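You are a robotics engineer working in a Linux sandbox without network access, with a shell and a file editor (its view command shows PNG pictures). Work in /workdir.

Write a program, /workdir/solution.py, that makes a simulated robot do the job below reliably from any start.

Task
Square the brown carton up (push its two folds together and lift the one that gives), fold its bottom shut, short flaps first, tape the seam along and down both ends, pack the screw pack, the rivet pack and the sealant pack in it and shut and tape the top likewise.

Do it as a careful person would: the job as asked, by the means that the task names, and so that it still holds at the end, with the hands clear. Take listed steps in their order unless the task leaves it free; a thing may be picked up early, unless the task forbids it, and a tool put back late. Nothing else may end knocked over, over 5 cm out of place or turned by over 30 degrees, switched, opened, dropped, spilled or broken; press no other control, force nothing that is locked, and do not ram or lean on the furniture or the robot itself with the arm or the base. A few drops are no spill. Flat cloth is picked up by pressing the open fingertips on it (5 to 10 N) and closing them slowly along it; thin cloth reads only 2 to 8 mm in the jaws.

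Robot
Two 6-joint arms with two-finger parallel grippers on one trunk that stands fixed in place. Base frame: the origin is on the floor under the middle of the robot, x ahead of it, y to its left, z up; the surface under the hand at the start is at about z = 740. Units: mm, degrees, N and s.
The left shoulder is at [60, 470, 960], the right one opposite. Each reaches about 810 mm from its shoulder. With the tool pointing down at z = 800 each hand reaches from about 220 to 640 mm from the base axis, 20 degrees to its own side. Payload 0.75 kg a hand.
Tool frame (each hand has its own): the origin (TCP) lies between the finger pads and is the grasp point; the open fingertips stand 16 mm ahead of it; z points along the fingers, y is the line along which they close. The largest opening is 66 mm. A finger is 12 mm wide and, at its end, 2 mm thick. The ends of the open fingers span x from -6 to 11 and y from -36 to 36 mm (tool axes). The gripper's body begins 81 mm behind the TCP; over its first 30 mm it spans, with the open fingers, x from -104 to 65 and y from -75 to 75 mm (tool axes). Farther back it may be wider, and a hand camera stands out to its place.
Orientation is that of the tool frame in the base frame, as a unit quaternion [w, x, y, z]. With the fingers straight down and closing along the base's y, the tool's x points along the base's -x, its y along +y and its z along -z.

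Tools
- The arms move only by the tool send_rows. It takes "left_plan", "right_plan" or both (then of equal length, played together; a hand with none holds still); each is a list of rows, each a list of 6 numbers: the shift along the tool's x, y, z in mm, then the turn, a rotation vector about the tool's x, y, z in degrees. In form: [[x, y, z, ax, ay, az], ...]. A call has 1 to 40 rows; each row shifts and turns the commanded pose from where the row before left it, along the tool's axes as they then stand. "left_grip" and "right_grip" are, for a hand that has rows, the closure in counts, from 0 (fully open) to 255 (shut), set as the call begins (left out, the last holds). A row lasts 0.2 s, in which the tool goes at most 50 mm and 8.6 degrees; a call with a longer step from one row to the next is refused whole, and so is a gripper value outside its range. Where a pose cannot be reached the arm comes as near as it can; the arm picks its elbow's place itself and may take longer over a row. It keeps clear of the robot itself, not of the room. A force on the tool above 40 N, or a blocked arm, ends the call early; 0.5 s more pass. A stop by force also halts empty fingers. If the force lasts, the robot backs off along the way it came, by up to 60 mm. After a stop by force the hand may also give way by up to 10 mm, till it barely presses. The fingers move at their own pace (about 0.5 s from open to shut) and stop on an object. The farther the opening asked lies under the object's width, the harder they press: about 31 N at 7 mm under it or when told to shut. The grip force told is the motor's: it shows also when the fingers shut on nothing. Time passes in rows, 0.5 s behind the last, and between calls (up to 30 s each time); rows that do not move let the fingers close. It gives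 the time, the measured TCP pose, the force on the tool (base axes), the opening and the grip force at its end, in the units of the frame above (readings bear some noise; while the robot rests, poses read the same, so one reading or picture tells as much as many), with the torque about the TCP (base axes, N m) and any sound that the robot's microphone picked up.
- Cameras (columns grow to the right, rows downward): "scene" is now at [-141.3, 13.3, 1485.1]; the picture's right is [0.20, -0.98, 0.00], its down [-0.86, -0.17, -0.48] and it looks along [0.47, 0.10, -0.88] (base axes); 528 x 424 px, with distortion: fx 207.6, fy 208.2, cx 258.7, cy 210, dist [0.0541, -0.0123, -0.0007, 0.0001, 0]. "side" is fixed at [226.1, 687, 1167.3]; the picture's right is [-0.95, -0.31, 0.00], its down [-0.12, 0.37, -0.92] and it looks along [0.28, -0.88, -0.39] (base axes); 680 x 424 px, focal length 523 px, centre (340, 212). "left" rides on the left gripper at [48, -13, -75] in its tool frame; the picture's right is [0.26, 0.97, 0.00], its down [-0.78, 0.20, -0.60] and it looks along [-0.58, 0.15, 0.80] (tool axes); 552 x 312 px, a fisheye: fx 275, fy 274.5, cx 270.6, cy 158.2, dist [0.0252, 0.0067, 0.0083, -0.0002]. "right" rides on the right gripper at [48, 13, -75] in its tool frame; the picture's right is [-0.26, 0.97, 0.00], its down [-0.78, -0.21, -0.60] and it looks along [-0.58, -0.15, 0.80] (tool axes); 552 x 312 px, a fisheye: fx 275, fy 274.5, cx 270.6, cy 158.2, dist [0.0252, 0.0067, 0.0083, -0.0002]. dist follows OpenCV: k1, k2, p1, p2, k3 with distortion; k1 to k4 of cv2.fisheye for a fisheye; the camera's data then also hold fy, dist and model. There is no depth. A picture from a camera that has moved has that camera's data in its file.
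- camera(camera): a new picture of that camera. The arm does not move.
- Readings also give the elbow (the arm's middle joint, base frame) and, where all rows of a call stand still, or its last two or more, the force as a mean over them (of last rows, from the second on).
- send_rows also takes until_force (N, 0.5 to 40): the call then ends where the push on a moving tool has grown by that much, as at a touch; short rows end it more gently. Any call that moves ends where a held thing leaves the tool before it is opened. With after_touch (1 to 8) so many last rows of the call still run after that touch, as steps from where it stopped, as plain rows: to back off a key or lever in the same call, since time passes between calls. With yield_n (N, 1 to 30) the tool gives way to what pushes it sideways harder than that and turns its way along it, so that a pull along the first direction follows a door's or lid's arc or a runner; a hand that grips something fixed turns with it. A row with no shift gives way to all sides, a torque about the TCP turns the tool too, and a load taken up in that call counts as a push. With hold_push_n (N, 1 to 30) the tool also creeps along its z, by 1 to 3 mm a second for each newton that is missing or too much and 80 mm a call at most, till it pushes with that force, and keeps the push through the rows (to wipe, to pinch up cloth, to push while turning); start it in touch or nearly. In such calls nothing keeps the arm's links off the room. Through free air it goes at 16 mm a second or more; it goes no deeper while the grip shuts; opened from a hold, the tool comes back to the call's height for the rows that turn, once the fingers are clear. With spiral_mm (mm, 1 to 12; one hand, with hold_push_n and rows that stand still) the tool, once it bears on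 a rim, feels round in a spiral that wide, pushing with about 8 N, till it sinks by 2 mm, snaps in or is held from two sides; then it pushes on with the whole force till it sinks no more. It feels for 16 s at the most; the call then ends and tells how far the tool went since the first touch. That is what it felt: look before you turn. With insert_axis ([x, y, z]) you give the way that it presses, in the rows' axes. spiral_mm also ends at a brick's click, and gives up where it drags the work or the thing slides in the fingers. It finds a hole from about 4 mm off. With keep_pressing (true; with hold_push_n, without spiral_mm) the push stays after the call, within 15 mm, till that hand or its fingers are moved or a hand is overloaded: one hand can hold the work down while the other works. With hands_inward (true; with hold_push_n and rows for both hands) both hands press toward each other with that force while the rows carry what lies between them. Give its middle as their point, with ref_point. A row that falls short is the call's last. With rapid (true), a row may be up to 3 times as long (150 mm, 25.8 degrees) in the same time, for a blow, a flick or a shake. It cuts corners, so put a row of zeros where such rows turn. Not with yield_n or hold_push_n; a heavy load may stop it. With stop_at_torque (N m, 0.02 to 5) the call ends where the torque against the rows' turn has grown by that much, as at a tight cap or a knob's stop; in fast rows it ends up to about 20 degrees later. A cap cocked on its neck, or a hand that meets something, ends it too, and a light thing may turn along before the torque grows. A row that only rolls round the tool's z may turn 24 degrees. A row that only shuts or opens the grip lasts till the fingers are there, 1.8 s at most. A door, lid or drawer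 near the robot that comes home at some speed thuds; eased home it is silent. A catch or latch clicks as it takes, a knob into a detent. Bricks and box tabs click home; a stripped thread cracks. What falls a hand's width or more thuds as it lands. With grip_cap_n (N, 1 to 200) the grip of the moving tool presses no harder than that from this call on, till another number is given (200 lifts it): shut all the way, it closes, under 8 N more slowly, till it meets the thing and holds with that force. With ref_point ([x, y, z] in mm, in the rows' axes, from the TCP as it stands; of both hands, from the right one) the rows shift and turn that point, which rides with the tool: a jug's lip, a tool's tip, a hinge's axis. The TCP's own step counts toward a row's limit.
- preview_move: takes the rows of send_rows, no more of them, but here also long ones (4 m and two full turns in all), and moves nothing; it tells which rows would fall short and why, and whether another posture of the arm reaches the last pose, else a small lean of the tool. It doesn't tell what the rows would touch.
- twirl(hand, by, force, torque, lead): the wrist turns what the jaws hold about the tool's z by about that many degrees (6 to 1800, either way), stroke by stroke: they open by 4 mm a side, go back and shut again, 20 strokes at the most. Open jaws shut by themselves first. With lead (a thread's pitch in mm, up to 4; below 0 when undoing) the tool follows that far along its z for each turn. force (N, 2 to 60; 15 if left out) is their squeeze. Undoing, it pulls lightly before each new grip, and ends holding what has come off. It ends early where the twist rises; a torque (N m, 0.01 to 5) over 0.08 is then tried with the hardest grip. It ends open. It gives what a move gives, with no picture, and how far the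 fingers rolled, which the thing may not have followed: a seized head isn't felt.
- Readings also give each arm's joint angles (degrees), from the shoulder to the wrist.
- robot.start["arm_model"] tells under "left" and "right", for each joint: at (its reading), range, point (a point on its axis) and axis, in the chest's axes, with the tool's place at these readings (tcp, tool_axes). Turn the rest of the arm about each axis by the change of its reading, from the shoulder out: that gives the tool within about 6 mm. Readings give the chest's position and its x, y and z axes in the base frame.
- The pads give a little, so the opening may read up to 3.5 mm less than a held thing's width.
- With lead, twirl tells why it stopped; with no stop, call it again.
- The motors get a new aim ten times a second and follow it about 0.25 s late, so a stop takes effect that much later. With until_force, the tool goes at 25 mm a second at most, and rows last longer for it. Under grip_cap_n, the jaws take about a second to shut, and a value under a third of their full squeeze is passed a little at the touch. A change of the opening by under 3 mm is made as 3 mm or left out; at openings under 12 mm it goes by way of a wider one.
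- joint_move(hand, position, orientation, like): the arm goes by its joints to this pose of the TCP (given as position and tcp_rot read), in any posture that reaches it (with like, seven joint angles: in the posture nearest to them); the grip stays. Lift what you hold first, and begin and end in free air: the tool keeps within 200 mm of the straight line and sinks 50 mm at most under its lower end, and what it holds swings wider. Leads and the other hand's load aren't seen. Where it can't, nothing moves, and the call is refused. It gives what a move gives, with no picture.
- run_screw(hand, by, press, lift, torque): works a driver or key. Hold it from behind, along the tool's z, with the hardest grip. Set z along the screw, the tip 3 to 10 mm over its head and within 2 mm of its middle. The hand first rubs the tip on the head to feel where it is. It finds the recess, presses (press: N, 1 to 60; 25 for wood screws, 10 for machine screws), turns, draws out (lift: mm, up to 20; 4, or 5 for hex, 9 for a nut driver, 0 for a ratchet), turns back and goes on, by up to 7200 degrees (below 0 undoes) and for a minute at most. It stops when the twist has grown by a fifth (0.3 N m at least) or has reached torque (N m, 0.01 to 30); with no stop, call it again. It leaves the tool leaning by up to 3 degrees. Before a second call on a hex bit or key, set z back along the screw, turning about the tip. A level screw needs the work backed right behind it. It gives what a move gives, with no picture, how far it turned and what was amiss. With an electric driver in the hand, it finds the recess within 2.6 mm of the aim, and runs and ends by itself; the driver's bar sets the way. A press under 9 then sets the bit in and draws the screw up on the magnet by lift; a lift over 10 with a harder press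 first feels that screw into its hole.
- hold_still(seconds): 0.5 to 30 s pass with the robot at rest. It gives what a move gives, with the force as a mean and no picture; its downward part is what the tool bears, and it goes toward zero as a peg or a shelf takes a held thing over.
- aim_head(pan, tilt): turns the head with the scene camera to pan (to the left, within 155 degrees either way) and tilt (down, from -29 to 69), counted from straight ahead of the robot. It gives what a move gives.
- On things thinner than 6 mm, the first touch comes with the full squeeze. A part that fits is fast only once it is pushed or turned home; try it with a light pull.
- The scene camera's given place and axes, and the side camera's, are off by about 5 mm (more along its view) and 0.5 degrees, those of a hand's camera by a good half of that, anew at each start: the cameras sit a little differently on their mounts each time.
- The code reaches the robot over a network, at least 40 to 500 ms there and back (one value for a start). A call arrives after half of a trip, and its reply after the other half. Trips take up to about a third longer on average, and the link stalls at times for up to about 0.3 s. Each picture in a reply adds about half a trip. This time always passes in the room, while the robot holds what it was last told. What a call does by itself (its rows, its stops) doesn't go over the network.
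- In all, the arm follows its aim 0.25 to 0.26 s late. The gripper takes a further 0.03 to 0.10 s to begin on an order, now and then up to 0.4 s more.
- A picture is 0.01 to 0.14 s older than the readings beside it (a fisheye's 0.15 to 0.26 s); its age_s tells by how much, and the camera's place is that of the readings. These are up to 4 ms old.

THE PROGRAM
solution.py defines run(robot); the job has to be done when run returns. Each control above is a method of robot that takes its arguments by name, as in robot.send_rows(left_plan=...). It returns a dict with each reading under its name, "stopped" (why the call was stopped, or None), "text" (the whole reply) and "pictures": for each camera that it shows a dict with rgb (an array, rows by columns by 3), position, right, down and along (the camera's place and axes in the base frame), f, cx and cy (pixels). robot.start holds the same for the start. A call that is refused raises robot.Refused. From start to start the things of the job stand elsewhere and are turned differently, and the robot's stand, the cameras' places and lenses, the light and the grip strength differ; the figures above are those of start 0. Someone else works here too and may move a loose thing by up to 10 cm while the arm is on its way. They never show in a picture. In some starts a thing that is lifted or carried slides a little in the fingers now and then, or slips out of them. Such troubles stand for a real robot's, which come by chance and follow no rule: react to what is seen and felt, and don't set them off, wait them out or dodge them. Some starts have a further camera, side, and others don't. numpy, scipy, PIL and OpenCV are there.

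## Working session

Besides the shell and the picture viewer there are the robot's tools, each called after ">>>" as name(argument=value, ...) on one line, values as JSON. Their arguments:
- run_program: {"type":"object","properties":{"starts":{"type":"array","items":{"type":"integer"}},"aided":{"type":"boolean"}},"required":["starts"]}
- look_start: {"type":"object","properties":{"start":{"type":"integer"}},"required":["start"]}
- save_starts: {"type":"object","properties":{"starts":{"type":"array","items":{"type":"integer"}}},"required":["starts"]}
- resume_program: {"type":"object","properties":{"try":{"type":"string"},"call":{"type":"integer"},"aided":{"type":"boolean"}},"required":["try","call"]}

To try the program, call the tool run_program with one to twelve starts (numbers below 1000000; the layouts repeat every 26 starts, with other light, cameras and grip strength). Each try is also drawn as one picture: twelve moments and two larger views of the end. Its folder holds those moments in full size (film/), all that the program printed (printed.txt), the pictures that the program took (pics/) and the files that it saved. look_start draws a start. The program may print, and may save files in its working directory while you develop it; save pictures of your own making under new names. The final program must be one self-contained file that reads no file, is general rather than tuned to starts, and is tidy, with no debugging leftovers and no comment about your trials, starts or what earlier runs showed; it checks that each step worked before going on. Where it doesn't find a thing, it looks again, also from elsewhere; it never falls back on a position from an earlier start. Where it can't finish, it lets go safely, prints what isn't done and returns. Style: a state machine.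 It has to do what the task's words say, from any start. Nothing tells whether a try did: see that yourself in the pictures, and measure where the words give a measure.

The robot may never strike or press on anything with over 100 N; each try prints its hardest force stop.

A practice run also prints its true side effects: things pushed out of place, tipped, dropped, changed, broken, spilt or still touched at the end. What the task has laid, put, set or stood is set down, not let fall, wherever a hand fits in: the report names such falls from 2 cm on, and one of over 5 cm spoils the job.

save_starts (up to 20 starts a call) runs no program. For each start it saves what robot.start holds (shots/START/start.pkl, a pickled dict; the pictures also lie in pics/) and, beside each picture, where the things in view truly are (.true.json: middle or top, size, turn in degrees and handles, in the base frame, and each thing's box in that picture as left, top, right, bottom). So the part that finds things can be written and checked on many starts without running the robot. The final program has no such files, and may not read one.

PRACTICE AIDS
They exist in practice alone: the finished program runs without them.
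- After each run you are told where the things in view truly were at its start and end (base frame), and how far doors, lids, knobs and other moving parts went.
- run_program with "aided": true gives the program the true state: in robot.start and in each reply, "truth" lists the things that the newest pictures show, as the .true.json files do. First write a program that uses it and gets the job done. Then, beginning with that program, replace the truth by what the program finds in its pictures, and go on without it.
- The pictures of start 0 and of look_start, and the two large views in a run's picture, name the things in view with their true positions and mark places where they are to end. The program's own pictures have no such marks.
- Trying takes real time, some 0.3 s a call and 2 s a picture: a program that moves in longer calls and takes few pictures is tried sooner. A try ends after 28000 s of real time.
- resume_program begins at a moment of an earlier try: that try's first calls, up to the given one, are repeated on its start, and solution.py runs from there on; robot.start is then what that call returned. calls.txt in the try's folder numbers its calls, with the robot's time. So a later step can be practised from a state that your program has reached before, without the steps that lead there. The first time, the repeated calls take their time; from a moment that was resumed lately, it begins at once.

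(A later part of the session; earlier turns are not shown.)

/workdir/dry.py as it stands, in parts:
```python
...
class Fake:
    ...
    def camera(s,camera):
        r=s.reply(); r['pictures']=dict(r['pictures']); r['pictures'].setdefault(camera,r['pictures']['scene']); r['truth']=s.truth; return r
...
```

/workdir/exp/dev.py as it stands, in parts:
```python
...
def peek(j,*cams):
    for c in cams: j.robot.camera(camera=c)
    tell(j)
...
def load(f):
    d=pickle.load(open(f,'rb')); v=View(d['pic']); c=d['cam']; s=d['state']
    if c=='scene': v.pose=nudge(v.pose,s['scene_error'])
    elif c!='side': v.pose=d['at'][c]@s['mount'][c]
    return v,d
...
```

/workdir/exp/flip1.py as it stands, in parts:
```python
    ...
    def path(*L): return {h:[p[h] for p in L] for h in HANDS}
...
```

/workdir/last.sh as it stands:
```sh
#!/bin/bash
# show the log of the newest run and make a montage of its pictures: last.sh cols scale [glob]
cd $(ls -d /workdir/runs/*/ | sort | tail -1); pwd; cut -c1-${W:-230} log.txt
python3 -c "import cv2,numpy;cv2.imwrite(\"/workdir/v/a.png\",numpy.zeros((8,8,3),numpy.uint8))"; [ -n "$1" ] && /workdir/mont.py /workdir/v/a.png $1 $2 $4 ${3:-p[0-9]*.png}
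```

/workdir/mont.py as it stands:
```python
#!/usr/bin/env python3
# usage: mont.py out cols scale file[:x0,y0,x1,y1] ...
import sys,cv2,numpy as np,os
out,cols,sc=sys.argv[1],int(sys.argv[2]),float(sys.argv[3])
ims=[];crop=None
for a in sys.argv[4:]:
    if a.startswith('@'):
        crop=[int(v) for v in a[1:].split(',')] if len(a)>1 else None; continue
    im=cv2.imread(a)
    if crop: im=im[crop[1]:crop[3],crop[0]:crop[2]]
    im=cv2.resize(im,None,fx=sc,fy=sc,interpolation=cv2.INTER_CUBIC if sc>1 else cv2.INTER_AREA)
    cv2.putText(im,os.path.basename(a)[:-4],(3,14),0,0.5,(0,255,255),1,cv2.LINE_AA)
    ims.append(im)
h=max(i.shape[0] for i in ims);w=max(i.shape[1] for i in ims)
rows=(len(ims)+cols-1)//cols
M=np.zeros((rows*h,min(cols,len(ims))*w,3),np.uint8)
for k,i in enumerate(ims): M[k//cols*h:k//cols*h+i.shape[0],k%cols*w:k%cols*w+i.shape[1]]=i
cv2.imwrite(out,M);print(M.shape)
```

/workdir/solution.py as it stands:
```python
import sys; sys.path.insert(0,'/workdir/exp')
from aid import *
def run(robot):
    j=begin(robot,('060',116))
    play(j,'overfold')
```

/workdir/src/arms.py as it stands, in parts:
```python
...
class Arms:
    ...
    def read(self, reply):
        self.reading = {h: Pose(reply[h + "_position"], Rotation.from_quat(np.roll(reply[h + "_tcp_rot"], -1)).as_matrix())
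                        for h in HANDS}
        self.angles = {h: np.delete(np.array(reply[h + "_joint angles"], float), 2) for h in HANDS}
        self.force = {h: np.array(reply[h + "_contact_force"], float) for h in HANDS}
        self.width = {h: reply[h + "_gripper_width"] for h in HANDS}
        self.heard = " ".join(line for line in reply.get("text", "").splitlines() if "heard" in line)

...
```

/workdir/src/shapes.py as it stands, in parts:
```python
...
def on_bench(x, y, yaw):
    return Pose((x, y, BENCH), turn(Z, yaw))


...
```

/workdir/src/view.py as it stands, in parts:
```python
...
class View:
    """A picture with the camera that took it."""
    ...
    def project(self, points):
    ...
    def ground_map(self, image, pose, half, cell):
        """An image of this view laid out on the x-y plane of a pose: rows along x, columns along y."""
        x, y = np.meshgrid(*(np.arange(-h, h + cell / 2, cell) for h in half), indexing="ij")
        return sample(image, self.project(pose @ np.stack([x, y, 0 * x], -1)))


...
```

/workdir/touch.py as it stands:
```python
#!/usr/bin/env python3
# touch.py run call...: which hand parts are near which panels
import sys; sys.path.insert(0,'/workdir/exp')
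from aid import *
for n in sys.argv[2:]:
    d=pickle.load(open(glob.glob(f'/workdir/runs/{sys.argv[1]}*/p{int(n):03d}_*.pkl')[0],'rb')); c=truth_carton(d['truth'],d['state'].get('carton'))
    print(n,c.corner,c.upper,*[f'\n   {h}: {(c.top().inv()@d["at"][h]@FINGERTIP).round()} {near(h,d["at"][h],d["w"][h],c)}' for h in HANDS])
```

>>> resume_program(try="060_start75", call=116, aided=true)

```text
start 75: the program ran to its end; ended at 347 s after 60 calls; force stops 0; side effects: parcel back bottom is still touched; parcel front bottom is still touched; parcel screws is still touched; parcel rivets is still touched; parcel sealant is still touched; picture: runs/062_start75/film.png
truly, at the start (base frame, mm): brown carton middle [426.0, -145.0, 742.0], turned -90.0 degrees; screw pack middle [327.0, 110.0, 760.0], turned -103.0 degrees; brown carton inside top [382.0, -145.0, 828.0], turned -90.0 degrees; rivet pack middle [467.0, 156.0, 758.0], turned -95.0 degrees; sealant pack middle [556.0, 111.0, 757.0], turned -10.0 degrees; brown carton left wall middle [426.0, -110.0, 749.0], turned to 2.0 degrees (shut 90.0, open 0.0); brown carton left bottom flap middle [336.0, -110.0, 749.0], turned to 0.0 degrees (shut 90.0, open 0.0); brown carton front bottom flap middle [333.0, -145.0, 742.0], turned to 0.0 degrees (shut 90.0, open 0.0); brown carton back wall middle [427.0, -315.0, 752.0], turned to 178.0 degrees (shut 90.0, open 0.0); brown carton back bottom flap middle [334.0, -315.0, 752.0], turned to 0.0 degrees (shut 90.0, open 0.0); brown carton left top flap middle [516.0, -109.0, 749.0], turned to 0.0 degrees (shut 90.0, open 0.0); brown carton front top flap middle [520.0, -144.0, 742.0], turned to 0.0 degrees (shut 90.0, open 0.0);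 brown carton right bottom flap middle [338.0, -350.0, 745.0], turned to -0.0 degrees (shut 90.0, open 0.0); brown carton right wall middle [428.0, -350.0, 745.0], turned to 2.0 degrees (shut 90.0, open 0.0); brown carton back top flap middle [521.0, -314.0, 752.0], turned to 0.0 degrees (shut 90.0, open 0.0); brown carton right top flap middle [517.0, -349.0, 745.0], turned to -0.0 degrees (shut 90.0, open 0.0)
truly, at the end (base frame, mm): brown carton middle [319.0, -179.0, 876.0], turned -79.0 degrees; screw pack middle [85.0, -1.0, 853.0], turned -90.0 degrees; brown carton inside top [404.0, -163.0, 921.0], turned -79.0 degrees; rivet pack middle [81.0, 104.0, 851.0], turned -90.0 degrees; sealant pack middle [85.0, -106.0, 850.0], turned 90.0 degrees; brown carton left bottom flap middle [390.0, -86.0, 923.0], turned to 90.0 degrees (shut 90.0, open 0.0); brown carton left wall middle [382.0, -44.0, 876.0], turned to 89.8 degrees (shut 90.0, open 0.0); brown carton back bottom flap middle [447.0, -156.0, 927.0], turned to 90.3 degrees (shut 90.0, open 0.0); brown carton front bottom flap middle [361.0, -171.0, 927.0], turned to 90.3 degrees (shut 90.0, open 0.0); brown carton back wall middle [490.0, -148.0, 876.0], turned to 90.2 degrees (shut 90.0, open 0.0); brown carton left top flap middle [382.0, -43.0, 787.0], turned to -0.4 degrees (shut 90.0, open 0.0); brown carton right bottom flap middle [419.0, -241.0, 923.0], turned to 90.0 degrees (shut 90.0, open 0.0); brown carton front top flap middle [321.0, -179.0, 783.0], turned to 2.2 degrees (shut 90.0, open 0.0); brown carton right wall middle [427.0, -283.0, 876.0], turned to 89.8 degrees (shut 90.0, open 0.0); brown carton right top flap middle [427.0, -283.0, 787.0], turned to 0.5 degrees (shut 90.0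, open 0.0); red tape gun middle [446.0, -568.0, 769.0], turned 16.0 degrees
truly, parts that move: brown carton left wall turns from 90 (shut) to 0 (open) degrees: 2 at the start, 2 to 123.7 on the way, 89.8 at the end; brown carton left bottom flap turns from 90 (shut) to 0 (open) degrees: 0 at the start, -0.4 to 90 on the way, 90 at the end; brown carton front bottom flap turns from 90 (shut) to 0 (open) degrees: 0 at the start, -1.3 to 90.3 on the way, 90.3 at the end; brown carton back wall turns from 90 (shut) to 0 (open) degrees: 178 at the start, 56.3 to 178 on the way, 90.2 at the end; brown carton back bottom flap turns from 90 (shut) to 0 (open) degrees: 0 at the start, -0.1 to 90.3 on the way, 90.3 at the end; brown carton left top flap turns from 90 (shut) to 0 (open) degrees: 0 at the start, -0.5 to 0 on the way, -0.4 at the end; brown carton front top flap turns from 90 (shut) to 0 (open) degrees: 0 at the start, -0.6 to 5.9 on the way, 2.2 at the end; brown carton right bottom flap turns from 90 (shut) to 0 (open) degrees: -0 at the start, -0 to 107.1 on the way, 90 at the end
```

```bash
cd /workdir && ./last.sh 5 0.5 | sed 's/\[gun[^]]*\]//'
```

```text
/workdir/runs/062_start75
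-- overfold
#117 t247 L[331 -98 1061] e[-3 -2 -3] a1 F[-4 7 -2] w40
#118 t248 L[330 -98 1004] e[-3 -2 1] a0 F[2 -4 5] w40
#119 t250 L[332 -97 1003] e[-2 -1 0] a0 F[1 -2 5] w3
   truth@120: [carton 352 -154 876 y-75 t90] lw=41  rw=41
#121 t256 L[339 -168 1002] e[-5 -1 -4] a1 F[-7 14 -3] w3 R[478 -119 960] e[5 -7 -2] a1 F[9 4 1] w3
   truth@122: [carton 360 -226 876 y-75 t90] lw=124 rw=124
#123 t260 L[305 -96 1003] e[-3 -1 0] a0 F[4 -9 2] w3 R[501 -158 960] e[-2 4 1] a1 F[8 7 2] w3
   truth@124: [carton 325 -153 876 y-75 t90] lw=80 rw=80
#125 t261 L[305 -95 1003] e[-4 0 -1] a0 F[3 -7 0] w30 R[500 -158 960] e[-3 3 1] a1 F[1 2 3] w3
#126 t264 L[377 55 1057] e[-2 -1 1] a0 F[4 -5 0] w30
   truth@127: [carton 324 -152 876 y-75 t90] lw=80 rw=80
      carton [407 -144] y-75 moved [-1 -2] -0
== checkpoint 128 after overfold
-- fold_left
#129 t267 L[383 22 1056] e[-3 0 0] a0 F[-5 5 -2] w56
#130 t269 L[399 -17 1004] e[2 5 -3] a1 F[-5 6 -2] w56
#131 t274 L[403 -83 944] e[11 5 15] a2 F[-5 11 11] w56 R[501 -161 959] e[-2 0 0] a1 F[2 3 3] w3
   truth@132: [carton 330 -184 876 y-74 t90] lbf=90 lw=89 rw=89
#133 t278 L[291 -45 978] e[0 1 1] a0 F[3 -5 0] w56
#134 t281 L[308 -97 944] e[3 0 1] a1 F[-1 4 6] w41
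   truth@136: [carton 329 -181 876 y-74 t90] lbf=87 lw=88 rw=88
#137 t283 L[303 -99 944] e[-2 -2 1] a1 F[-1 2 5] w3
   truth@138: [carton 330 -181 876 y-75 t90] lbf=84 lw=89 rw=89
      carton [411 -161] y-75 moved [17 0] -0
== checkpoint 139 after fold_left
-- fold_right
#140 t285 R[502 -164 961] e[-1 -3 2] a1 F[-5 -3 -2] w30
#141 t287 R[503 -163 1042] e[0 -1 -2] a1 F[-10 -6 -4] w30
#142 t293 R[437 -344 1052] e[0 -1 0] a0 F[6 -1 1] w56
#143 t296 R[426 -302 1003] e[0 -3 2] a0 F[7 0 -1] w56
#144 t300 L[306 -99 944] e[1 -2 1] a1 F[0 1 9] w3 R[429 -233 926] e[-2 1 0] a1 F[-2 0 4] w56
   truth@145: [carton 334 -181 876 y-74 t90] lbf=82 lw=90 rbf=106 rw=90
#146 t304 R[531 -276 972] e[-1 -1 0] a0 F[-7 0 -2] w56
#147 t307 R[519 -227 938] e[1 -3 0] a0 F[1 0 5] w41
   truth@149: [carton 333 -181 876 y-74 t90] lbf=82 lw=90 rbf=89 rw=90
#150 t309 R[518 -225 938] e[0 -1 -1] a0 F[-1 -2 7] w3
   truth@151: [carton 330 -182 876 y-75 t90] lbf=80 lw=92 rbf=82 rw=92
      carton [410 -157] y-75 moved [-4 0] -0
== checkpoint 152 after fold_right
-- fold_long
#153 t315 L[317 -96 941] e[0 -2 5] a2 F[-4 2 11] w3 R[508 -228 937] e[-2 -1 3] a2 F[4 3 14] w4
#154 t317 R[511 -228 944] e[-1 -2 2] a1 F[-6 -1 -3] w3
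#155 t318 R[512 -227 947] e[0 -1 5] a0 F[-2 0 1] w16
#156 t320 R[498 -297 988] e[0 0 1] a0 F[5 0 -1] w16
   truth@158: Kbf=19 [carton 327 -183 878 y-76 t90] fbf=48 lbf=88 lw=90 rbf=87 rw=90
#159 t323 R[525 -222 1001] e[1 0 -3] a0 F[4 0 1] w0
#160 t327 L[300 -98 945] e[-10 -3 3] a1 F[1 -4 7] w3 R[464 -238 943] e[-2 0 -1] a1 F[4 3 12] w0
   truth@162: Kbf=90 [carton 315 -183 876 y-78 t90] fbf=21 ftf=6 lbf=90 lw=90 rbf=90 rw=90
#163 t329 L[304 -96 943] e[-10 -1 -3] a2 F[-6 6 -1] w3
#164 t330 L[307 -96 945] e[-7 -2 -1] a1 F[-4 3 1] w16
#165 t333 L[324 -23 991] e[-3 0 0] a0 F[5 -6 -1] w16
   truth@167: Kbf=90 [carton 316 -180 876 y-79 t90] fbf=26 ftf=4 lbf=90 lw=90 rbf=90 rw=90
#168 t336 L[331 -87 1004] e[1 2 -3] a1 F[-4 8 -2] w66
#169 t340 L[386 -72 946] e[-2 1 -2] a1 F[-1 0 22] w66
   truth@171: Kbf=90 [carton 316 -180 876 y-79 t90] fbf=90 ftf=4 lbf=90 lw=90 rbf=90 rw=90
#172 t345 R[370 -470 1176] e[-4 0 1] a0 F[5 0 3] w0
   truth@173: Kbf=90 [carton 319 -179 876 y-79 t90] fbf=90 lbf=90 lw=90 rbf=90 rw=90
      carton [401 -163] y-79 moved [3 -10] -4
== checkpoint 174 after fold_long
-- fetch_gun
Traceback (most recent call last):
  File "/workdir/exp/aid.py", line 39, in play
    n=s.__name__; log('--',n); s=s(); mark(j,'after '+n)
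                                 ~^^
  File "/workdir/src/job.py", line 188, in fetch_gun
    arms, pose = self.arms, holding_gun(self.see_gun())
                                        ~~~~~~~~~~~~^^
  File "/workdir/exp/aid.py", line 28, in see_gun
    j.robot.camera(camera='scene'); t=j.robot.seen['red tape gun']; j.gun=on_bench(*(vec(*t['centre'])+getattr(j,'off',-3*X))[:2],t['yaw'])+29*Z; return j.gun
                                      ~~~~~~~~~~~~^^^^^^^^^^^^^^^^
KeyError: 'red tape gun'

   truth@176: Kbf=90 [carton 319 -179 876 y-79 t90] fbf=90 lbf=90 lw=90 rbf=90 rw=90
(1060, 1700, 3)
```

```bash
cd /workdir && ./touch.py 062 132 145 161 170; python3 - <<'E'
import pickle,glob
for f in sorted(glob.glob('/workdir/runs/062*/p17*.pkl')):
    d=pickle.load(open(f,'rb')); print(f[-14:],[k for k in d['truth'] if 'flap' not in k and 'wall' not in k])
E
cd runs/062*/ && /workdir/mont.py /workdir/v/a.png 3 0.8 p132_scene.png p136_left.png p149_right.png p158_side.png p162_side.png p171_side.png
```

```text
132 89.0 [89.7 -0.  -0.3  0.4] 
   left: [-72.  14.   5.] tip+/Lup:0 tip-/Lup:-1 
   right: [25. 87. 20.] tip+/Fup:-0 fing+/Fup:3 tip-/Fup:-0 fing-/Fup:3 eye/Fup:4
145 89.9 [ 82.4 106.2  -1.2   0.3] 
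   left: [-75. -89.   8.] tip+/Lup:1 tip+/Nwall:-1 tip+/Nup:-2 fing+/Nup:2 tip-/Lup:8 tip-/Nwall:1 tip-/Nup:1 fing-/Nup:4 
   right: [ 67.  -7. -10.] tip+/Rup:0 tip-/Rup:1
161 89.8 [89.7 89.7 20.8 90. ] 
   left: [-75. -85.   9.] tip+/Lup:2 tip+/Nwall:0 tip+/Nup:-1 fing+/Nup:2 tip-/Lup:7 tip-/Nwall:1 tip-/Nup:-0 fing-/Nup:5 
   right: [73. 50.  8.] tip+/Rup:3 tip+/Fup:0 tip-/Rup:3 tip-/Fup:0
170 89.8 [90.  90.  90.2 90.3] 
   left: [-86.   5.   8.] tip+/Lup:2 tip+/Fup:-1 tip-/Lup:2 tip-/Nup:-1 
   right: [74. 49.  8.] tip+/Rup:3 tip+/Fup:-0 tip-/Rup:3 tip-/Fup:-0
(678, 1632, 3)Traceback (most recent call last):
  File "<stdin>", line 3, in <module>
ModuleNotFoundError: No module named 'dev'
```

View /workdir/v/a.png

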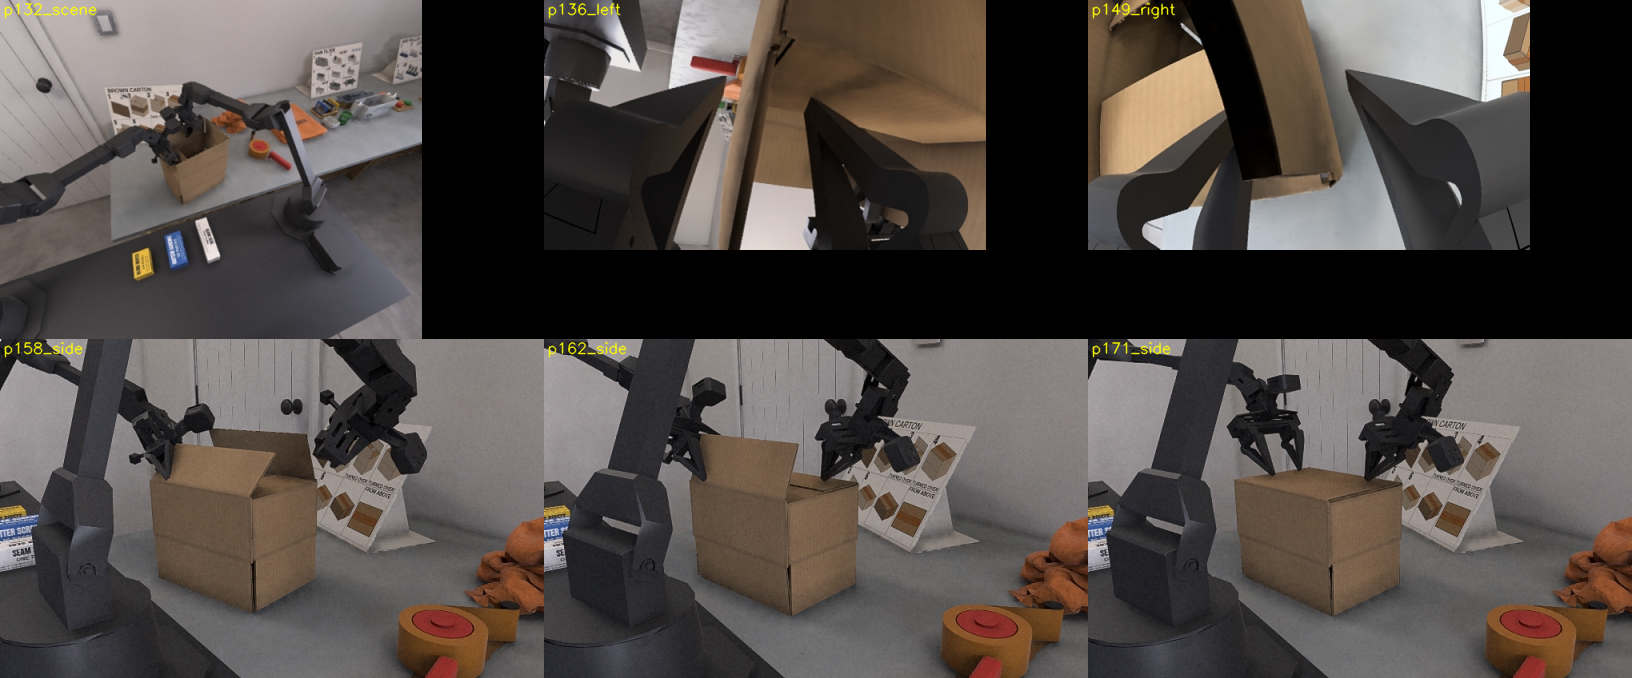

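```bash
cd /workdir && python3 - <<'E'
s=open('exp/aid.py').read()
s=s.replace("j.robot.camera(camera='scene'); t=j.robot.seen['red tape gun']","peek(j,'scene','side','right'); t=j.robot.seen['red tape gun']")
open('exp/aid.py','w').write(s)
E
sed -i "s/('060',116)/('062',174)/; s/play(j,'overfold')/play(j,'fetch_gun')/" solution.py; ./dry.py | cut -c1-170
```

```text
dry ok, time 107
```

>>> resume_program(try="062_start75", call=174, aided=true)

```text
start 75: the program ran to its end; ended at 347 s after 4 calls; force stops 0; side effects: parcel back bottom is still touched; parcel front bottom is still touched; parcel screws is still touched; parcel rivets is still touched; parcel sealant is still touched; picture: runs/063_start75/film.png
truly, at the start (base frame, mm): brown carton middle [426.0, -145.0, 742.0], turned -90.0 degrees; screw pack middle [327.0, 110.0, 760.0], turned -103.0 degrees; brown carton inside top [382.0, -145.0, 828.0], turned -90.0 degrees; rivet pack middle [467.0, 156.0, 758.0], turned -95.0 degrees; sealant pack middle [556.0, 111.0, 757.0], turned -10.0 degrees; brown carton left wall middle [426.0, -110.0, 749.0], turned to 2.0 degrees (shut 90.0, open 0.0); brown carton left bottom flap middle [336.0, -110.0, 749.0], turned to 0.0 degrees (shut 90.0, open 0.0); brown carton front bottom flap middle [333.0, -145.0, 742.0], turned to 0.0 degrees (shut 90.0, open 0.0); brown carton back wall middle [427.0, -315.0, 752.0], turned to 178.0 degrees (shut 90.0, open 0.0); brown carton back bottom flap middle [334.0, -315.0, 752.0], turned to 0.0 degrees (shut 90.0, open 0.0); brown carton left top flap middle [516.0, -109.0, 749.0], turned to 0.0 degrees (shut 90.0, open 0.0); brown carton front top flap middle [520.0, -144.0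, 742.0], turned to 0.0 degrees (shut 90.0, open 0.0); brown carton right bottom flap middle [338.0, -350.0, 745.0], turned to -0.0 degrees (shut 90.0, open 0.0); brown carton right wall middle [428.0, -350.0, 745.0], turned to 2.0 degrees (shut 90.0, open 0.0); brown carton back top flap middle [521.0, -314.0, 752.0], turned to 0.0 degrees (shut 90.0, open 0.0); brown carton right top flap middle [517.0, -349.0, 745.0], turned to -0.0 degrees (shut 90.0, open 0.0)
truly, at the end (base frame, mm): brown carton middle [319.0, -179.0, 876.0], turned -79.0 degrees; screw pack middle [85.0, -1.0, 853.0], turned -90.0 degrees; brown carton inside top [404.0, -163.0, 921.0], turned -79.0 degrees; rivet pack middle [81.0, 104.0, 851.0], turned -90.0 degrees; sealant pack middle [85.0, -106.0, 850.0], turned 90.0 degrees; brown carton left bottom flap middle [390.0, -86.0, 923.0], turned to 90.0 degrees (shut 90.0, open 0.0); brown carton left wall middle [382.0, -44.0, 876.0], turned to 89.8 degrees (shut 90.0, open 0.0); brown carton back bottom flap middle [447.0, -156.0, 927.0], turned to 90.3 degrees (shut 90.0, open 0.0); brown carton front bottom flap middle [361.0, -171.0, 927.0], turned to 90.3 degrees (shut 90.0, open 0.0); brown carton back wall middle [490.0, -148.0, 876.0], turned to 90.2 degrees (shut 90.0, open 0.0); brown carton left top flap middle [382.0, -43.0, 787.0], turned to -0.4 degrees (shut 90.0, open 0.0); brown carton right bottom flap middle [419.0, -241.0, 923.0], turned to 90.0 degrees (shut 90.0, open 0.0); brown carton back top flap middle [490.0, -148.0, 783.0], turned to 0.0 degrees (shut 90.0, open 0.0); brown carton front top flap middle [321.0, -179.0, 783.0], turned to 2.2 degrees (shut 90.0, open 0.0); brown carton right wall middle [427.0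, -283.0, 876.0], turned to 89.8 degrees (shut 90.0, open 0.0); brown carton right top flap middle [427.0, -283.0, 787.0], turned to 0.5 degrees (shut 90.0, open 0.0)
truly, parts that move: brown carton left wall turns from 90 (shut) to 0 (open) degrees: 2 at the start, 2 to 123.7 on the way, 89.8 at the end; brown carton left bottom flap turns from 90 (shut) to 0 (open) degrees: 0 at the start, -0.4 to 90 on the way, 90 at the end; brown carton front bottom flap turns from 90 (shut) to 0 (open) degrees: 0 at the start, -1.3 to 90.3 on the way, 90.3 at the end; brown carton back wall turns from 90 (shut) to 0 (open) degrees: 178 at the start, 56.3 to 178 on the way, 90.2 at the end; brown carton back bottom flap turns from 90 (shut) to 0 (open) degrees: 0 at the start, -0.1 to 90.3 on the way, 90.3 at the end; brown carton left top flap turns from 90 (shut) to 0 (open) degrees: 0 at the start, -0.5 to 0 on the way, -0.4 at the end; brown carton front top flap turns from 90 (shut) to 0 (open) degrees: 0 at the start, -0.6 to 5.9 on the way, 2.2 at the end; brown carton right bottom flap turns from 90 (shut) to 0 (open) degrees: -0 at the start, -0 to 107.1 on the way, 90 at the end
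```

```bash
cd /workdir && ./last.sh 4 0.6 "p*side.png" | sed 's/ lbf=90//; s/ rbf=90//; s/ [lr]w=90//g'
```

```text
/workdir/runs/063_start75
-- fetch_gun
   truth@177: Kbf=90 [carton 319 -179 876 y-79 t90] fbf=90
Traceback (most recent call last):
  File "/workdir/exp/aid.py", line 39, in play
    n=s.__name__; log('--',n); s=s(); mark(j,'after '+n)
                                 ~^^
  File "/workdir/src/job.py", line 188, in fetch_gun
    arms, pose = self.arms, holding_gun(self.see_gun())
                                        ~~~~~~~~~~~~^^
  File "/workdir/exp/aid.py", line 28, in see_gun
    peek(j,'scene','side','right'); t=j.robot.seen['red tape gun']; j.gun=on_bench(*(vec(*t['centre'])+getattr(j,'off',-3*X))[:2],t['yaw'])+29*Z; return j.gun
                                      ~~~~~~~~~~~~^^^^^^^^^^^^^^^^
KeyError: 'red tape gun'

   truth@178: Kbf=90 [carton 319 -179 876 y-79 t90] fbf=90
(254, 408, 3)
```

```bash
cd /workdir && cat src/view.py src/calib.py
```

```text
# ---------------------------------------------------------------- cameras

class View:
    """A picture with the camera that took it."""

    def __init__(self, picture):
        self.rgb = np.asarray(picture["rgb"], np.uint8)
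        R = np.column_stack([picture["right"], picture["down"], picture["along"]])
        self.pose = Pose(picture["position"], Rotation.from_matrix(R).as_matrix())
        self.focal = vec(picture["f"], picture.get("fy", picture["f"]))
        self.centre = vec(picture["cx"], picture["cy"])
        self.fisheye = picture.get("model") == "fisheye"
        self.dist = np.array(list(picture.get("dist", [])) + [0.0] * 5)[:5]
        self.smooth = cv2.GaussianBlur(self.rgb.astype(np.float32), (0, 0), 0.7) + 4
        logs = np.log(self.smooth)
        self.red, self.yellow = logs[..., 0] - logs[..., 1], logs[..., 1] - logs[..., 2]
        self.brown, self.off_brown = 0.55 * self.red + 0.83 * self.yellow, 0.83 * self.red - 0.55 * self.yellow
        self.light = self.smooth.max(2) / np.float32(np.percentile(self.smooth, 85))
        self.card = (ramp(self.brown, 0.21, 0.29) * ramp(self.brown, 0.66, 0.58) * ramp(np.abs(self.off_brown), 0.08, 0.05)
                     * ramp(self.light, 0.15, 0.25))
        self.dark = cv2.morphologyEx(((self.light < 0.55) & (self.brown < 0.25)).astype(np.float32), cv2.MORPH_OPEN,
                                     np.ones((5, 5)))

    def project(self, points):
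        c = (np.asarray(points, float) - self.pose.p) @ self.pose.R
        k = self.dist
        if self.fisheye:
            r = np.maximum(np.hypot(c[..., 0], c[..., 1]), 1e-9)
            t = np.arctan2(r, c[..., 2])
            s = t * (1 + k[0] * t ** 2 + k[1] * t ** 4 + k[2] * t ** 6 + k[3] * t ** 8) / r
            return c[..., :2] * s[..., None] * self.focal + self.centre
        depth = np.maximum(c[..., 2], 1e-3)
        x, y = c[..., 0] / depth, c[..., 1] / depth
        r2 = np.minimum(x * x + y * y, 4.0)
        s = 1 + k[0] * r2 + k[1] * r2 ** 2 + k[4] * r2 ** 3
        u = x * s + 2 * k[2] * x * y + k[3] * (r2 + 2 * x * x)
        v = y * s + k[2] * (r2 + 2 * y * y) + 2 * k[3] * x * y
        return np.stack([u, v], -1) * self.focal + self.centre

    def rays(self, pixels):
        pixels = np.asarray(pixels, float)
        K = np.array([[self.focal[0], 0, self.centre[0]], [0, self.focal[1], self.centre[1]], [0, 0, 1]])
        flat = pixels.reshape(-1, 1, 2)
        n = cv2.fisheye.undistortPoints(flat, K, self.dist[:4]) if self.fisheye else cv2.undistortPoints(flat, K, self.dist)
        d = np.concatenate([n.reshape(-1, 2), np.ones((len(flat), 1))], 1) @ self.pose.R.T
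        return (d / np.linalg.norm(d, axis=1, keepdims=True)).reshape(pixels.shape[:-1] + (3,))

    def at_height(self, pixels, z):
        d = self.rays(pixels)
        return self.pose.p + d * ((z - self.pose.p[2]) / d[..., 2])[..., None]

    def ground_map(self, image, pose, half, cell):
        """An image of this view laid out on the x-y plane of a pose: rows along x, columns along y."""
        x, y = np.meshgrid(*(np.arange(-h, h + cell / 2, cell) for h in half), indexing="ij")
        return sample(image, self.project(pose @ np.stack([x, y, 0 * x], -1)))


def sample(image, pixels, outside=0):
    pixels = np.asarray(pixels, np.float32)
    grid = pixels if pixels.ndim == 3 else pixels[None]
    values = cv2.remap(image, grid[..., 0], grid[..., 1], cv2.INTER_LINEAR, borderValue=outside)
    return values if pixels.ndim == 3 else values[0]


def ramp(value, zero, one):
    return np.clip((value - zero) / (one - zero), 0, 1)
# ---------------------------------------------------------------- fitting outlines to pictures

MOUNT = {"left": Pose((48.2, -12.9, -74.4), from_rotvec((-31.13, -23.98, 72.42))),
         "right": Pose((48.2, 12.9, -74.4), from_rotvec((-25.68, -33.38, 100.82)))}


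def nudge(pose, change):
    return pose @ Pose(change[:3], from_rotvec(change[3:6]))


class Outline:
    """Points on straight edges, each with the edge's direction and the side on which the outside lies."""

    def __init__(self, edges):
        rows = [(vec(*a) + f * (vec(*b) - a), unit(vec(*b) - a), out)
                for a, b, out, count in edges for f in (np.arange(count) + 0.5) / count]
        self.points, self.along, self.out = np.array(rows, float).transpose(1, 0, 2)

    def in_view(self, view, pose):
        pixels = view.project(pose @ self.points)
        along = view.project(pose @ (self.points + self.along)) - pixels
        normals = np.stack([-along[:, 1], along[:, 0]], 1) / (np.linalg.norm(along, axis=1, keepdims=True) + 1e-9)
        out = view.project(pose @ (self.points + self.out)) - pixels
        return pixels, normals * np.sign((out * normals).sum(1))[:, None]


class Scan:
    """Looks for an edge along short lines that cross the expected one."""

    def __init__(self, pixels, normals, reach):
        self.pixels, self.normals, self.reach = pixels, normals, reach
        self.steps = np.arange(-reach, reach + 0.1, 0.5)

    def __call__(self, image, offset, outside=0):
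        return sample(image, self.pixels[:, None] + (self.steps + offset)[None, :, None] * self.normals[:, None], outside)

    def border(self, mask, depth):
        """How much like the mask's border each place is."""
        return np.mean([self(mask, -d) - self(mask, d) for d in np.arange(0.5, depth)], 0)

    def contrast(self, view):
        return np.sqrt(np.linalg.norm(self(view.smooth, 1) - self(view.smooth, -1), axis=2) / 60)

    def best(self, score, least):
        """The lines that have an edge, its pixel on each, and their normals."""
        j = (score * np.exp(-0.5 * (self.steps / (1.5 * self.reach)) ** 2)).argmax(1)
        i = np.flatnonzero((score[np.arange(len(j)), j] > least) & (j > 0) & (j < len(self.steps) - 1))
        a, b, c = (score[i, j[i] + k] for k in (-1, 0, 1))
        along = self.steps[j[i]] + 0.5 * np.clip(0.5 * (a - c) / np.minimum(a - 2 * b + c, -1e-6), -1, 1)
        return i, self.pixels[i] + along[:, None] * self.normals[i], self.normals[i]


def flat_outline(slots):
    """Edges of the flat carton's upper layer, from the middle of the wall that lies underneath."""
    edges = []
    for s in (-1, 1):
        edges += [((-116.7, 50 * s, 7.4), (-116.7, 132.5 * s, 7.4), -X, 8), ((-116.7, 132.5 * s, 7.4), (47, 132.5 * s, 13.1), s * Y, 14),
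                  ((52.8, 136.3 * s, 13.3), (287, 136.3 * s, 13.3), s * Y, 20), ((287, 52 * s, 13.3), (287, 136.3 * s, 13.3), X, 8)]
        if slots:
            edges += [((47, 52 * s, 13.1), (47, 132 * s, 13.1), X, 8), ((52.8, 52 * s, 13.3), (52.8, 132 * s, 13.3), -X, 8)]
    return Outline(edges)


FLAT_RIM, FLAT_TOP, FLAT_MIDDLE = flat_outline(False), flat_outline(True), vec(85, 0, 12)
FINGERS = Outline([edge for s in (-1, 1) for edge in (((-3.5, 34 * s, 12), (-14, 36.7 * s, -20), -X, 8),
                                                      ((10.5, 38 * s, 8), (17.3, 48.5 * s, -22.3), X, 8))])


def match_flat(view, pose, reach):
    """Points of the flat carton's outline with the pixels and normals of the edges found near them."""
    outline = FLAT_RIM if reach > 6 else FLAT_TOP
    scan = Scan(*outline.in_view(view, pose), reach)
    if reach > 6:
        score = scan.border(view.card, 8)
    else:
        score = scan.contrast(view) * (scan(view.card, -2) > 0.6) * (scan(view.light, -2) > 0.85 * scan(view.light, -7))
    i, pixels, normals = scan.best(score * (scan(view.dark, 4, 1) < 0.5), 0.45)
    return outline.points[i], pixels, normals


def misses(view, pose, matches):
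    points, pixels, normals = matches
    return ((view.project(pose @ points) - pixels) * normals).sum(1)


def search_flat(view):
    """The flat carton's pose on the bench from one picture of the whole bench, or None."""
    best = (0.55, None)
    for yaw in range(-180, 0, 3):
        frame = on_bench(450, -200, yaw) + 12 * Z
        card = view.ground_map(view.card, frame, (800, 800), 8)
        score = 2.1 * cv2.blur(card, (33, 51)) - 1.5 * cv2.blur(card, (39, 57))
        i, j = np.unravel_index(score.argmax(), score.shape)
        if score[i, j] > best[0]:
            best = (score[i, j], frame @ Pose((8 * i - 800, 8 * j - 800, 0)))
    if best[1] is None:
        return None

    def slot_darkness(pose):
        strips = [view.ground_map(view.light, pose @ Pose((50, y, 13)), (16, 35), 2).mean(1) for y in (-92, 92)]
        return sum(np.median(strip) - strip.min() for strip in strips)

    return max((refine_flat(view, best[1] @ Pose(R=turn(Z, half)) @ Pose(-FLAT_MIDDLE)) for half in (0, 180)), key=slot_darkness)


def refine_flat(view, pose):
    start = vec(*pose.p[:2], heading(pose.R[:, 0]))
    x = start
    for reach in (8, 4, 2.5):
        matches = match_flat(view, on_bench(*x), reach)
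        x = least_squares(lambda x: np.r_[misses(view, on_bench(*x), matches) * 5 / reach, (x - start) / 30], x, loss="cauchy").x
    return on_bench(*x)


class Calibration:
    """Finds the joints' zero errors and the cameras' seats from pictures of the flat carton and of the fingers."""

    ARM_SPREAD = vec(1.8, 0.9, 0.9, 4, 2.5, 4, 3, 3, 5, 0.35, 0.35, 0.35)
    SPREAD = np.r_[ARM_SPREAD, ARM_SPREAD, 5, 5, 8, 0.5, 0.5, 0.5, 40, 40, 5]

    def __init__(self, scene, flat):
        self.scene, self.scene_pose, self.first_flat = scene, scene.pose, flat
        self.shots = []
        self.x = np.zeros(len(self.SPREAD))
        self.apply(self.x)

    def apply(self, x):
        x = x * self.SPREAD
        self.zero = {h: x[12 * k:12 * k + 6] for k, h in enumerate(HANDS)}
        self.mount = {h: nudge(MOUNT[h], x[12 * k + 6:]) for k, h in enumerate(HANDS)}
        self.scene_error = x[24:30]
        self.scene.pose = nudge(self.scene_pose, self.scene_error)
        self.flat = self.first_flat @ Pose((x[30], x[31], 0), turn(Z, x[32]))
        self.tools = [arm_points(hand, q + self.zero[hand])[2] for hand, q, _, _, _ in self.shots]
        for tool, (hand, _, view, _, _) in zip(self.tools, self.shots):
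            view.pose = tool @ self.mount[hand]

    def add(self, hand, q, view):
        """Takes in a hand camera's picture at read joint angles q, if the carton can be made out in it."""
        view.pose = MOUNT[hand]
        scan = Scan(*FINGERS.in_view(view, Pose()), 26)
        i, pixels, normals = scan.best(scan.border(view.light, 2) * (scan(view.dark, -4) > 0.5) * (scan(view.dark, -8) > 0.5)
                                       * (scan(view.dark, 5) + scan(view.dark, 14) < 0.5), 0.15)
        fingers = FINGERS.points[i], pixels, normals
        told, change = arm_points(hand, q + self.zero[hand])[2] @ self.mount[hand], np.zeros(6)
        for reach in (45, 25, 15, 8, 5, 3, 2.5):
            view.pose = nudge(told, change)
            matches = match_flat(view, self.flat, reach)

            def residuals(c):
                view.pose = nudge(told, c)
                return np.r_[misses(view, self.flat, matches) * 5 / reach, c[:3] / 15, c[3:] / 5]

            change = least_squares(residuals, change, loss="cauchy").x
        view.pose = nudge(told, change)
        good = np.abs(misses(view, self.flat, matches)) < 1.0
        if good.sum() >= 70:
            self.shots.append((hand, q, view, tuple(m[good] for m in matches), fingers))

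    def residuals(self, x):
        self.apply(x)
        parts = [x, misses(self.scene, self.flat, self.scene_matches)]
        for tool, (_, _, view, carton, fingers) in zip(self.tools, self.shots):
            parts += [misses(view, self.flat, carton) / 3, misses(view, tool, fingers) / 3]
        return np.concatenate(parts)

    def solve(self):
        """Fits all pictures together and drops those that disagree with the others."""
        while True:
            self.apply(self.x)
            self.scene_matches = match_flat(self.scene, refine_flat(self.scene, self.flat), 2.5)
            for loss in ("soft_l1", "cauchy"):
                self.x = least_squares(self.residuals, self.x, loss=loss, max_nfev=12).x
            self.apply(self.x)
            errors = [np.abs(misses(view, self.flat, carton)).mean() for _, _, view, carton, _ in self.shots]
            if max(errors, default=0) < 1.6:
                return errors
            del self.shots[int(np.argmax(errors))]
```

```bash
cd /workdir && ls shots shots/3 shots/3/pics && python3 - <<'E'
import json,glob
for n in range(26):
    o=[]
    for f in sorted(glob.glob(f'shots/{n}/pics/*.true.json')):
        T=json.load(open(f)); T=T['things'] if isinstance(T,dict) else T
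        o+=[(f.split('_')[-1][:2],t['centre'],t['yaw']) for t in T if 'gun' in t['name']]
    print(n,o[:1],len(o))
E
python3 - <<'E'
import sys; sys.path.insert(0,'/workdir/exp')
from aid import *
tiles=[]
for n in range(0,24):
    v=View(pickle.load(open(f'/workdir/shots/{n}/start.pkl','rb'))['pictures']['scene'])
    m=v.ground_map(v.rgb,on_bench(470,-570,180)+40*Z,(230,280),2)[:,:,::-1].copy(); cv2.putText(m,str(n),(2,14),0,.5,(0,255,255)); tiles.append(m)
cv2.imwrite('/workdir/v/a.png',np.vstack([np.hstack(tiles[i:i+6]) for i in range(0,24,6)]))
E
```

```text
shots:
0
1
10
101
11
12
127
13
14
15
153
16
17
179
18
19
2
20
21
22
23
24
25
3
4
49
5
6
7
75
8
9

shots/3:
pics
start.pkl

shots/3/pics:
000_left.json
000_left.png
000_left.true.json
000_right.json
000_right.png
000_right.true.json
000_scene.json
000_scene.png
000_scene.true.json
000_side.json
000_side.png
000_side.true.json
0 [('le', [475.0, -533.0, 769.0], -4.0)] 4
1 [] 0
2 [] 0
3 [] 0
4 [] 0
5 [('le', [459.0, -568.0, 769.0], 3.0)] 4
6 [('le', [470.0, -688.0, 769.0], -5.0)] 4
7 [('le', [505.0, -610.0, 769.0], -8.0)] 4
8 [] 0
9 [('le', [409.0, -651.0, 769.0], -1.0)] 4
10 [] 0
11 [] 0
12 [] 0
13 [('le', [434.0, -649.0, 769.0], -3.0)] 4
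14 [('le', [426.0, -662.0, 769.0], 4.0)] 4
15 [] 0
16 [('le', [390.0, -624.0, 769.0], 7.0)] 4
17 [('le', [465.0, -690.0, 769.0], 4.0)] 4
18 [] 0
19 [('le', [378.0, -654.0, 769.0], -9.0)] 4
20 [('le', [394.0, -617.0, 769.0], 12.0)] 4
21 [('le', [497.0, -516.0, 769.0], 6.0)] 4
22 [('le', [411.0, -460.0, 769.0], -9.0)] 4
23 [('le', [446.0, -568.0, 769.0], 16.0)] 4
24 [] 0
25 [('le', [484.0, -628.0, 769.0], -1.0)] 4
```

View /workdir/v/a.png

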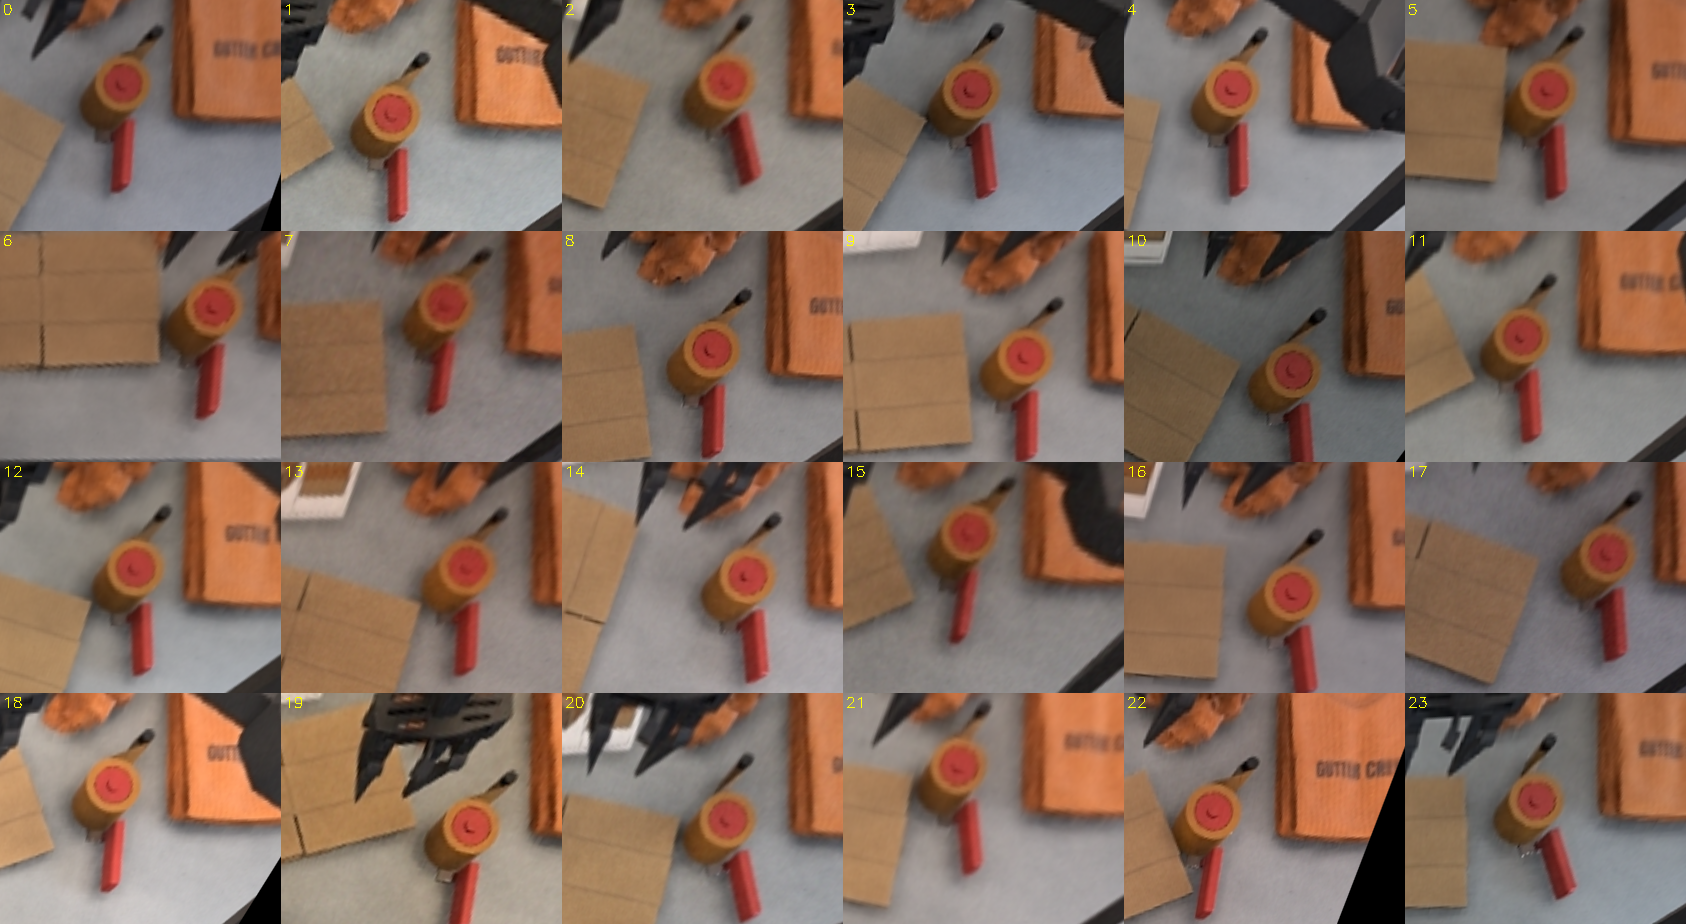

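```bash
cd /workdir && python3 - <<'E'
import sys,json; sys.path.insert(0,'/workdir/exp')
from aid import *
tiles=[]
for n in range(0,24):
    v=View(pickle.load(open(f'/workdir/shots/{n}/start.pkl','rb'))['pictures']['scene'])
    T=json.load(open(f'/workdir/shots/{n}/pics/000_scene.true.json')); T=T['things'] if isinstance(T,dict) else T
    P=[t['centre'] for t in T if 'pack' in t['name']] or [(450,100,750)]
    u,w=v.project(np.mean(P,0)).astype(int); m=cv2.resize(v.rgb[w-42:w+38,u-45:u+45,::-1],None,fx=3,fy=3,interpolation=cv2.INTER_CUBIC); cv2.putText(m,str(n),(2,14),0,.5,(0,255,255)); tiles.append(m)
cv2.imwrite('/workdir/v/a.png',np.vstack([np.hstack(tiles[i:i+6]) for i in range(0,24,6)]))
E
```

```text
(no output)
```

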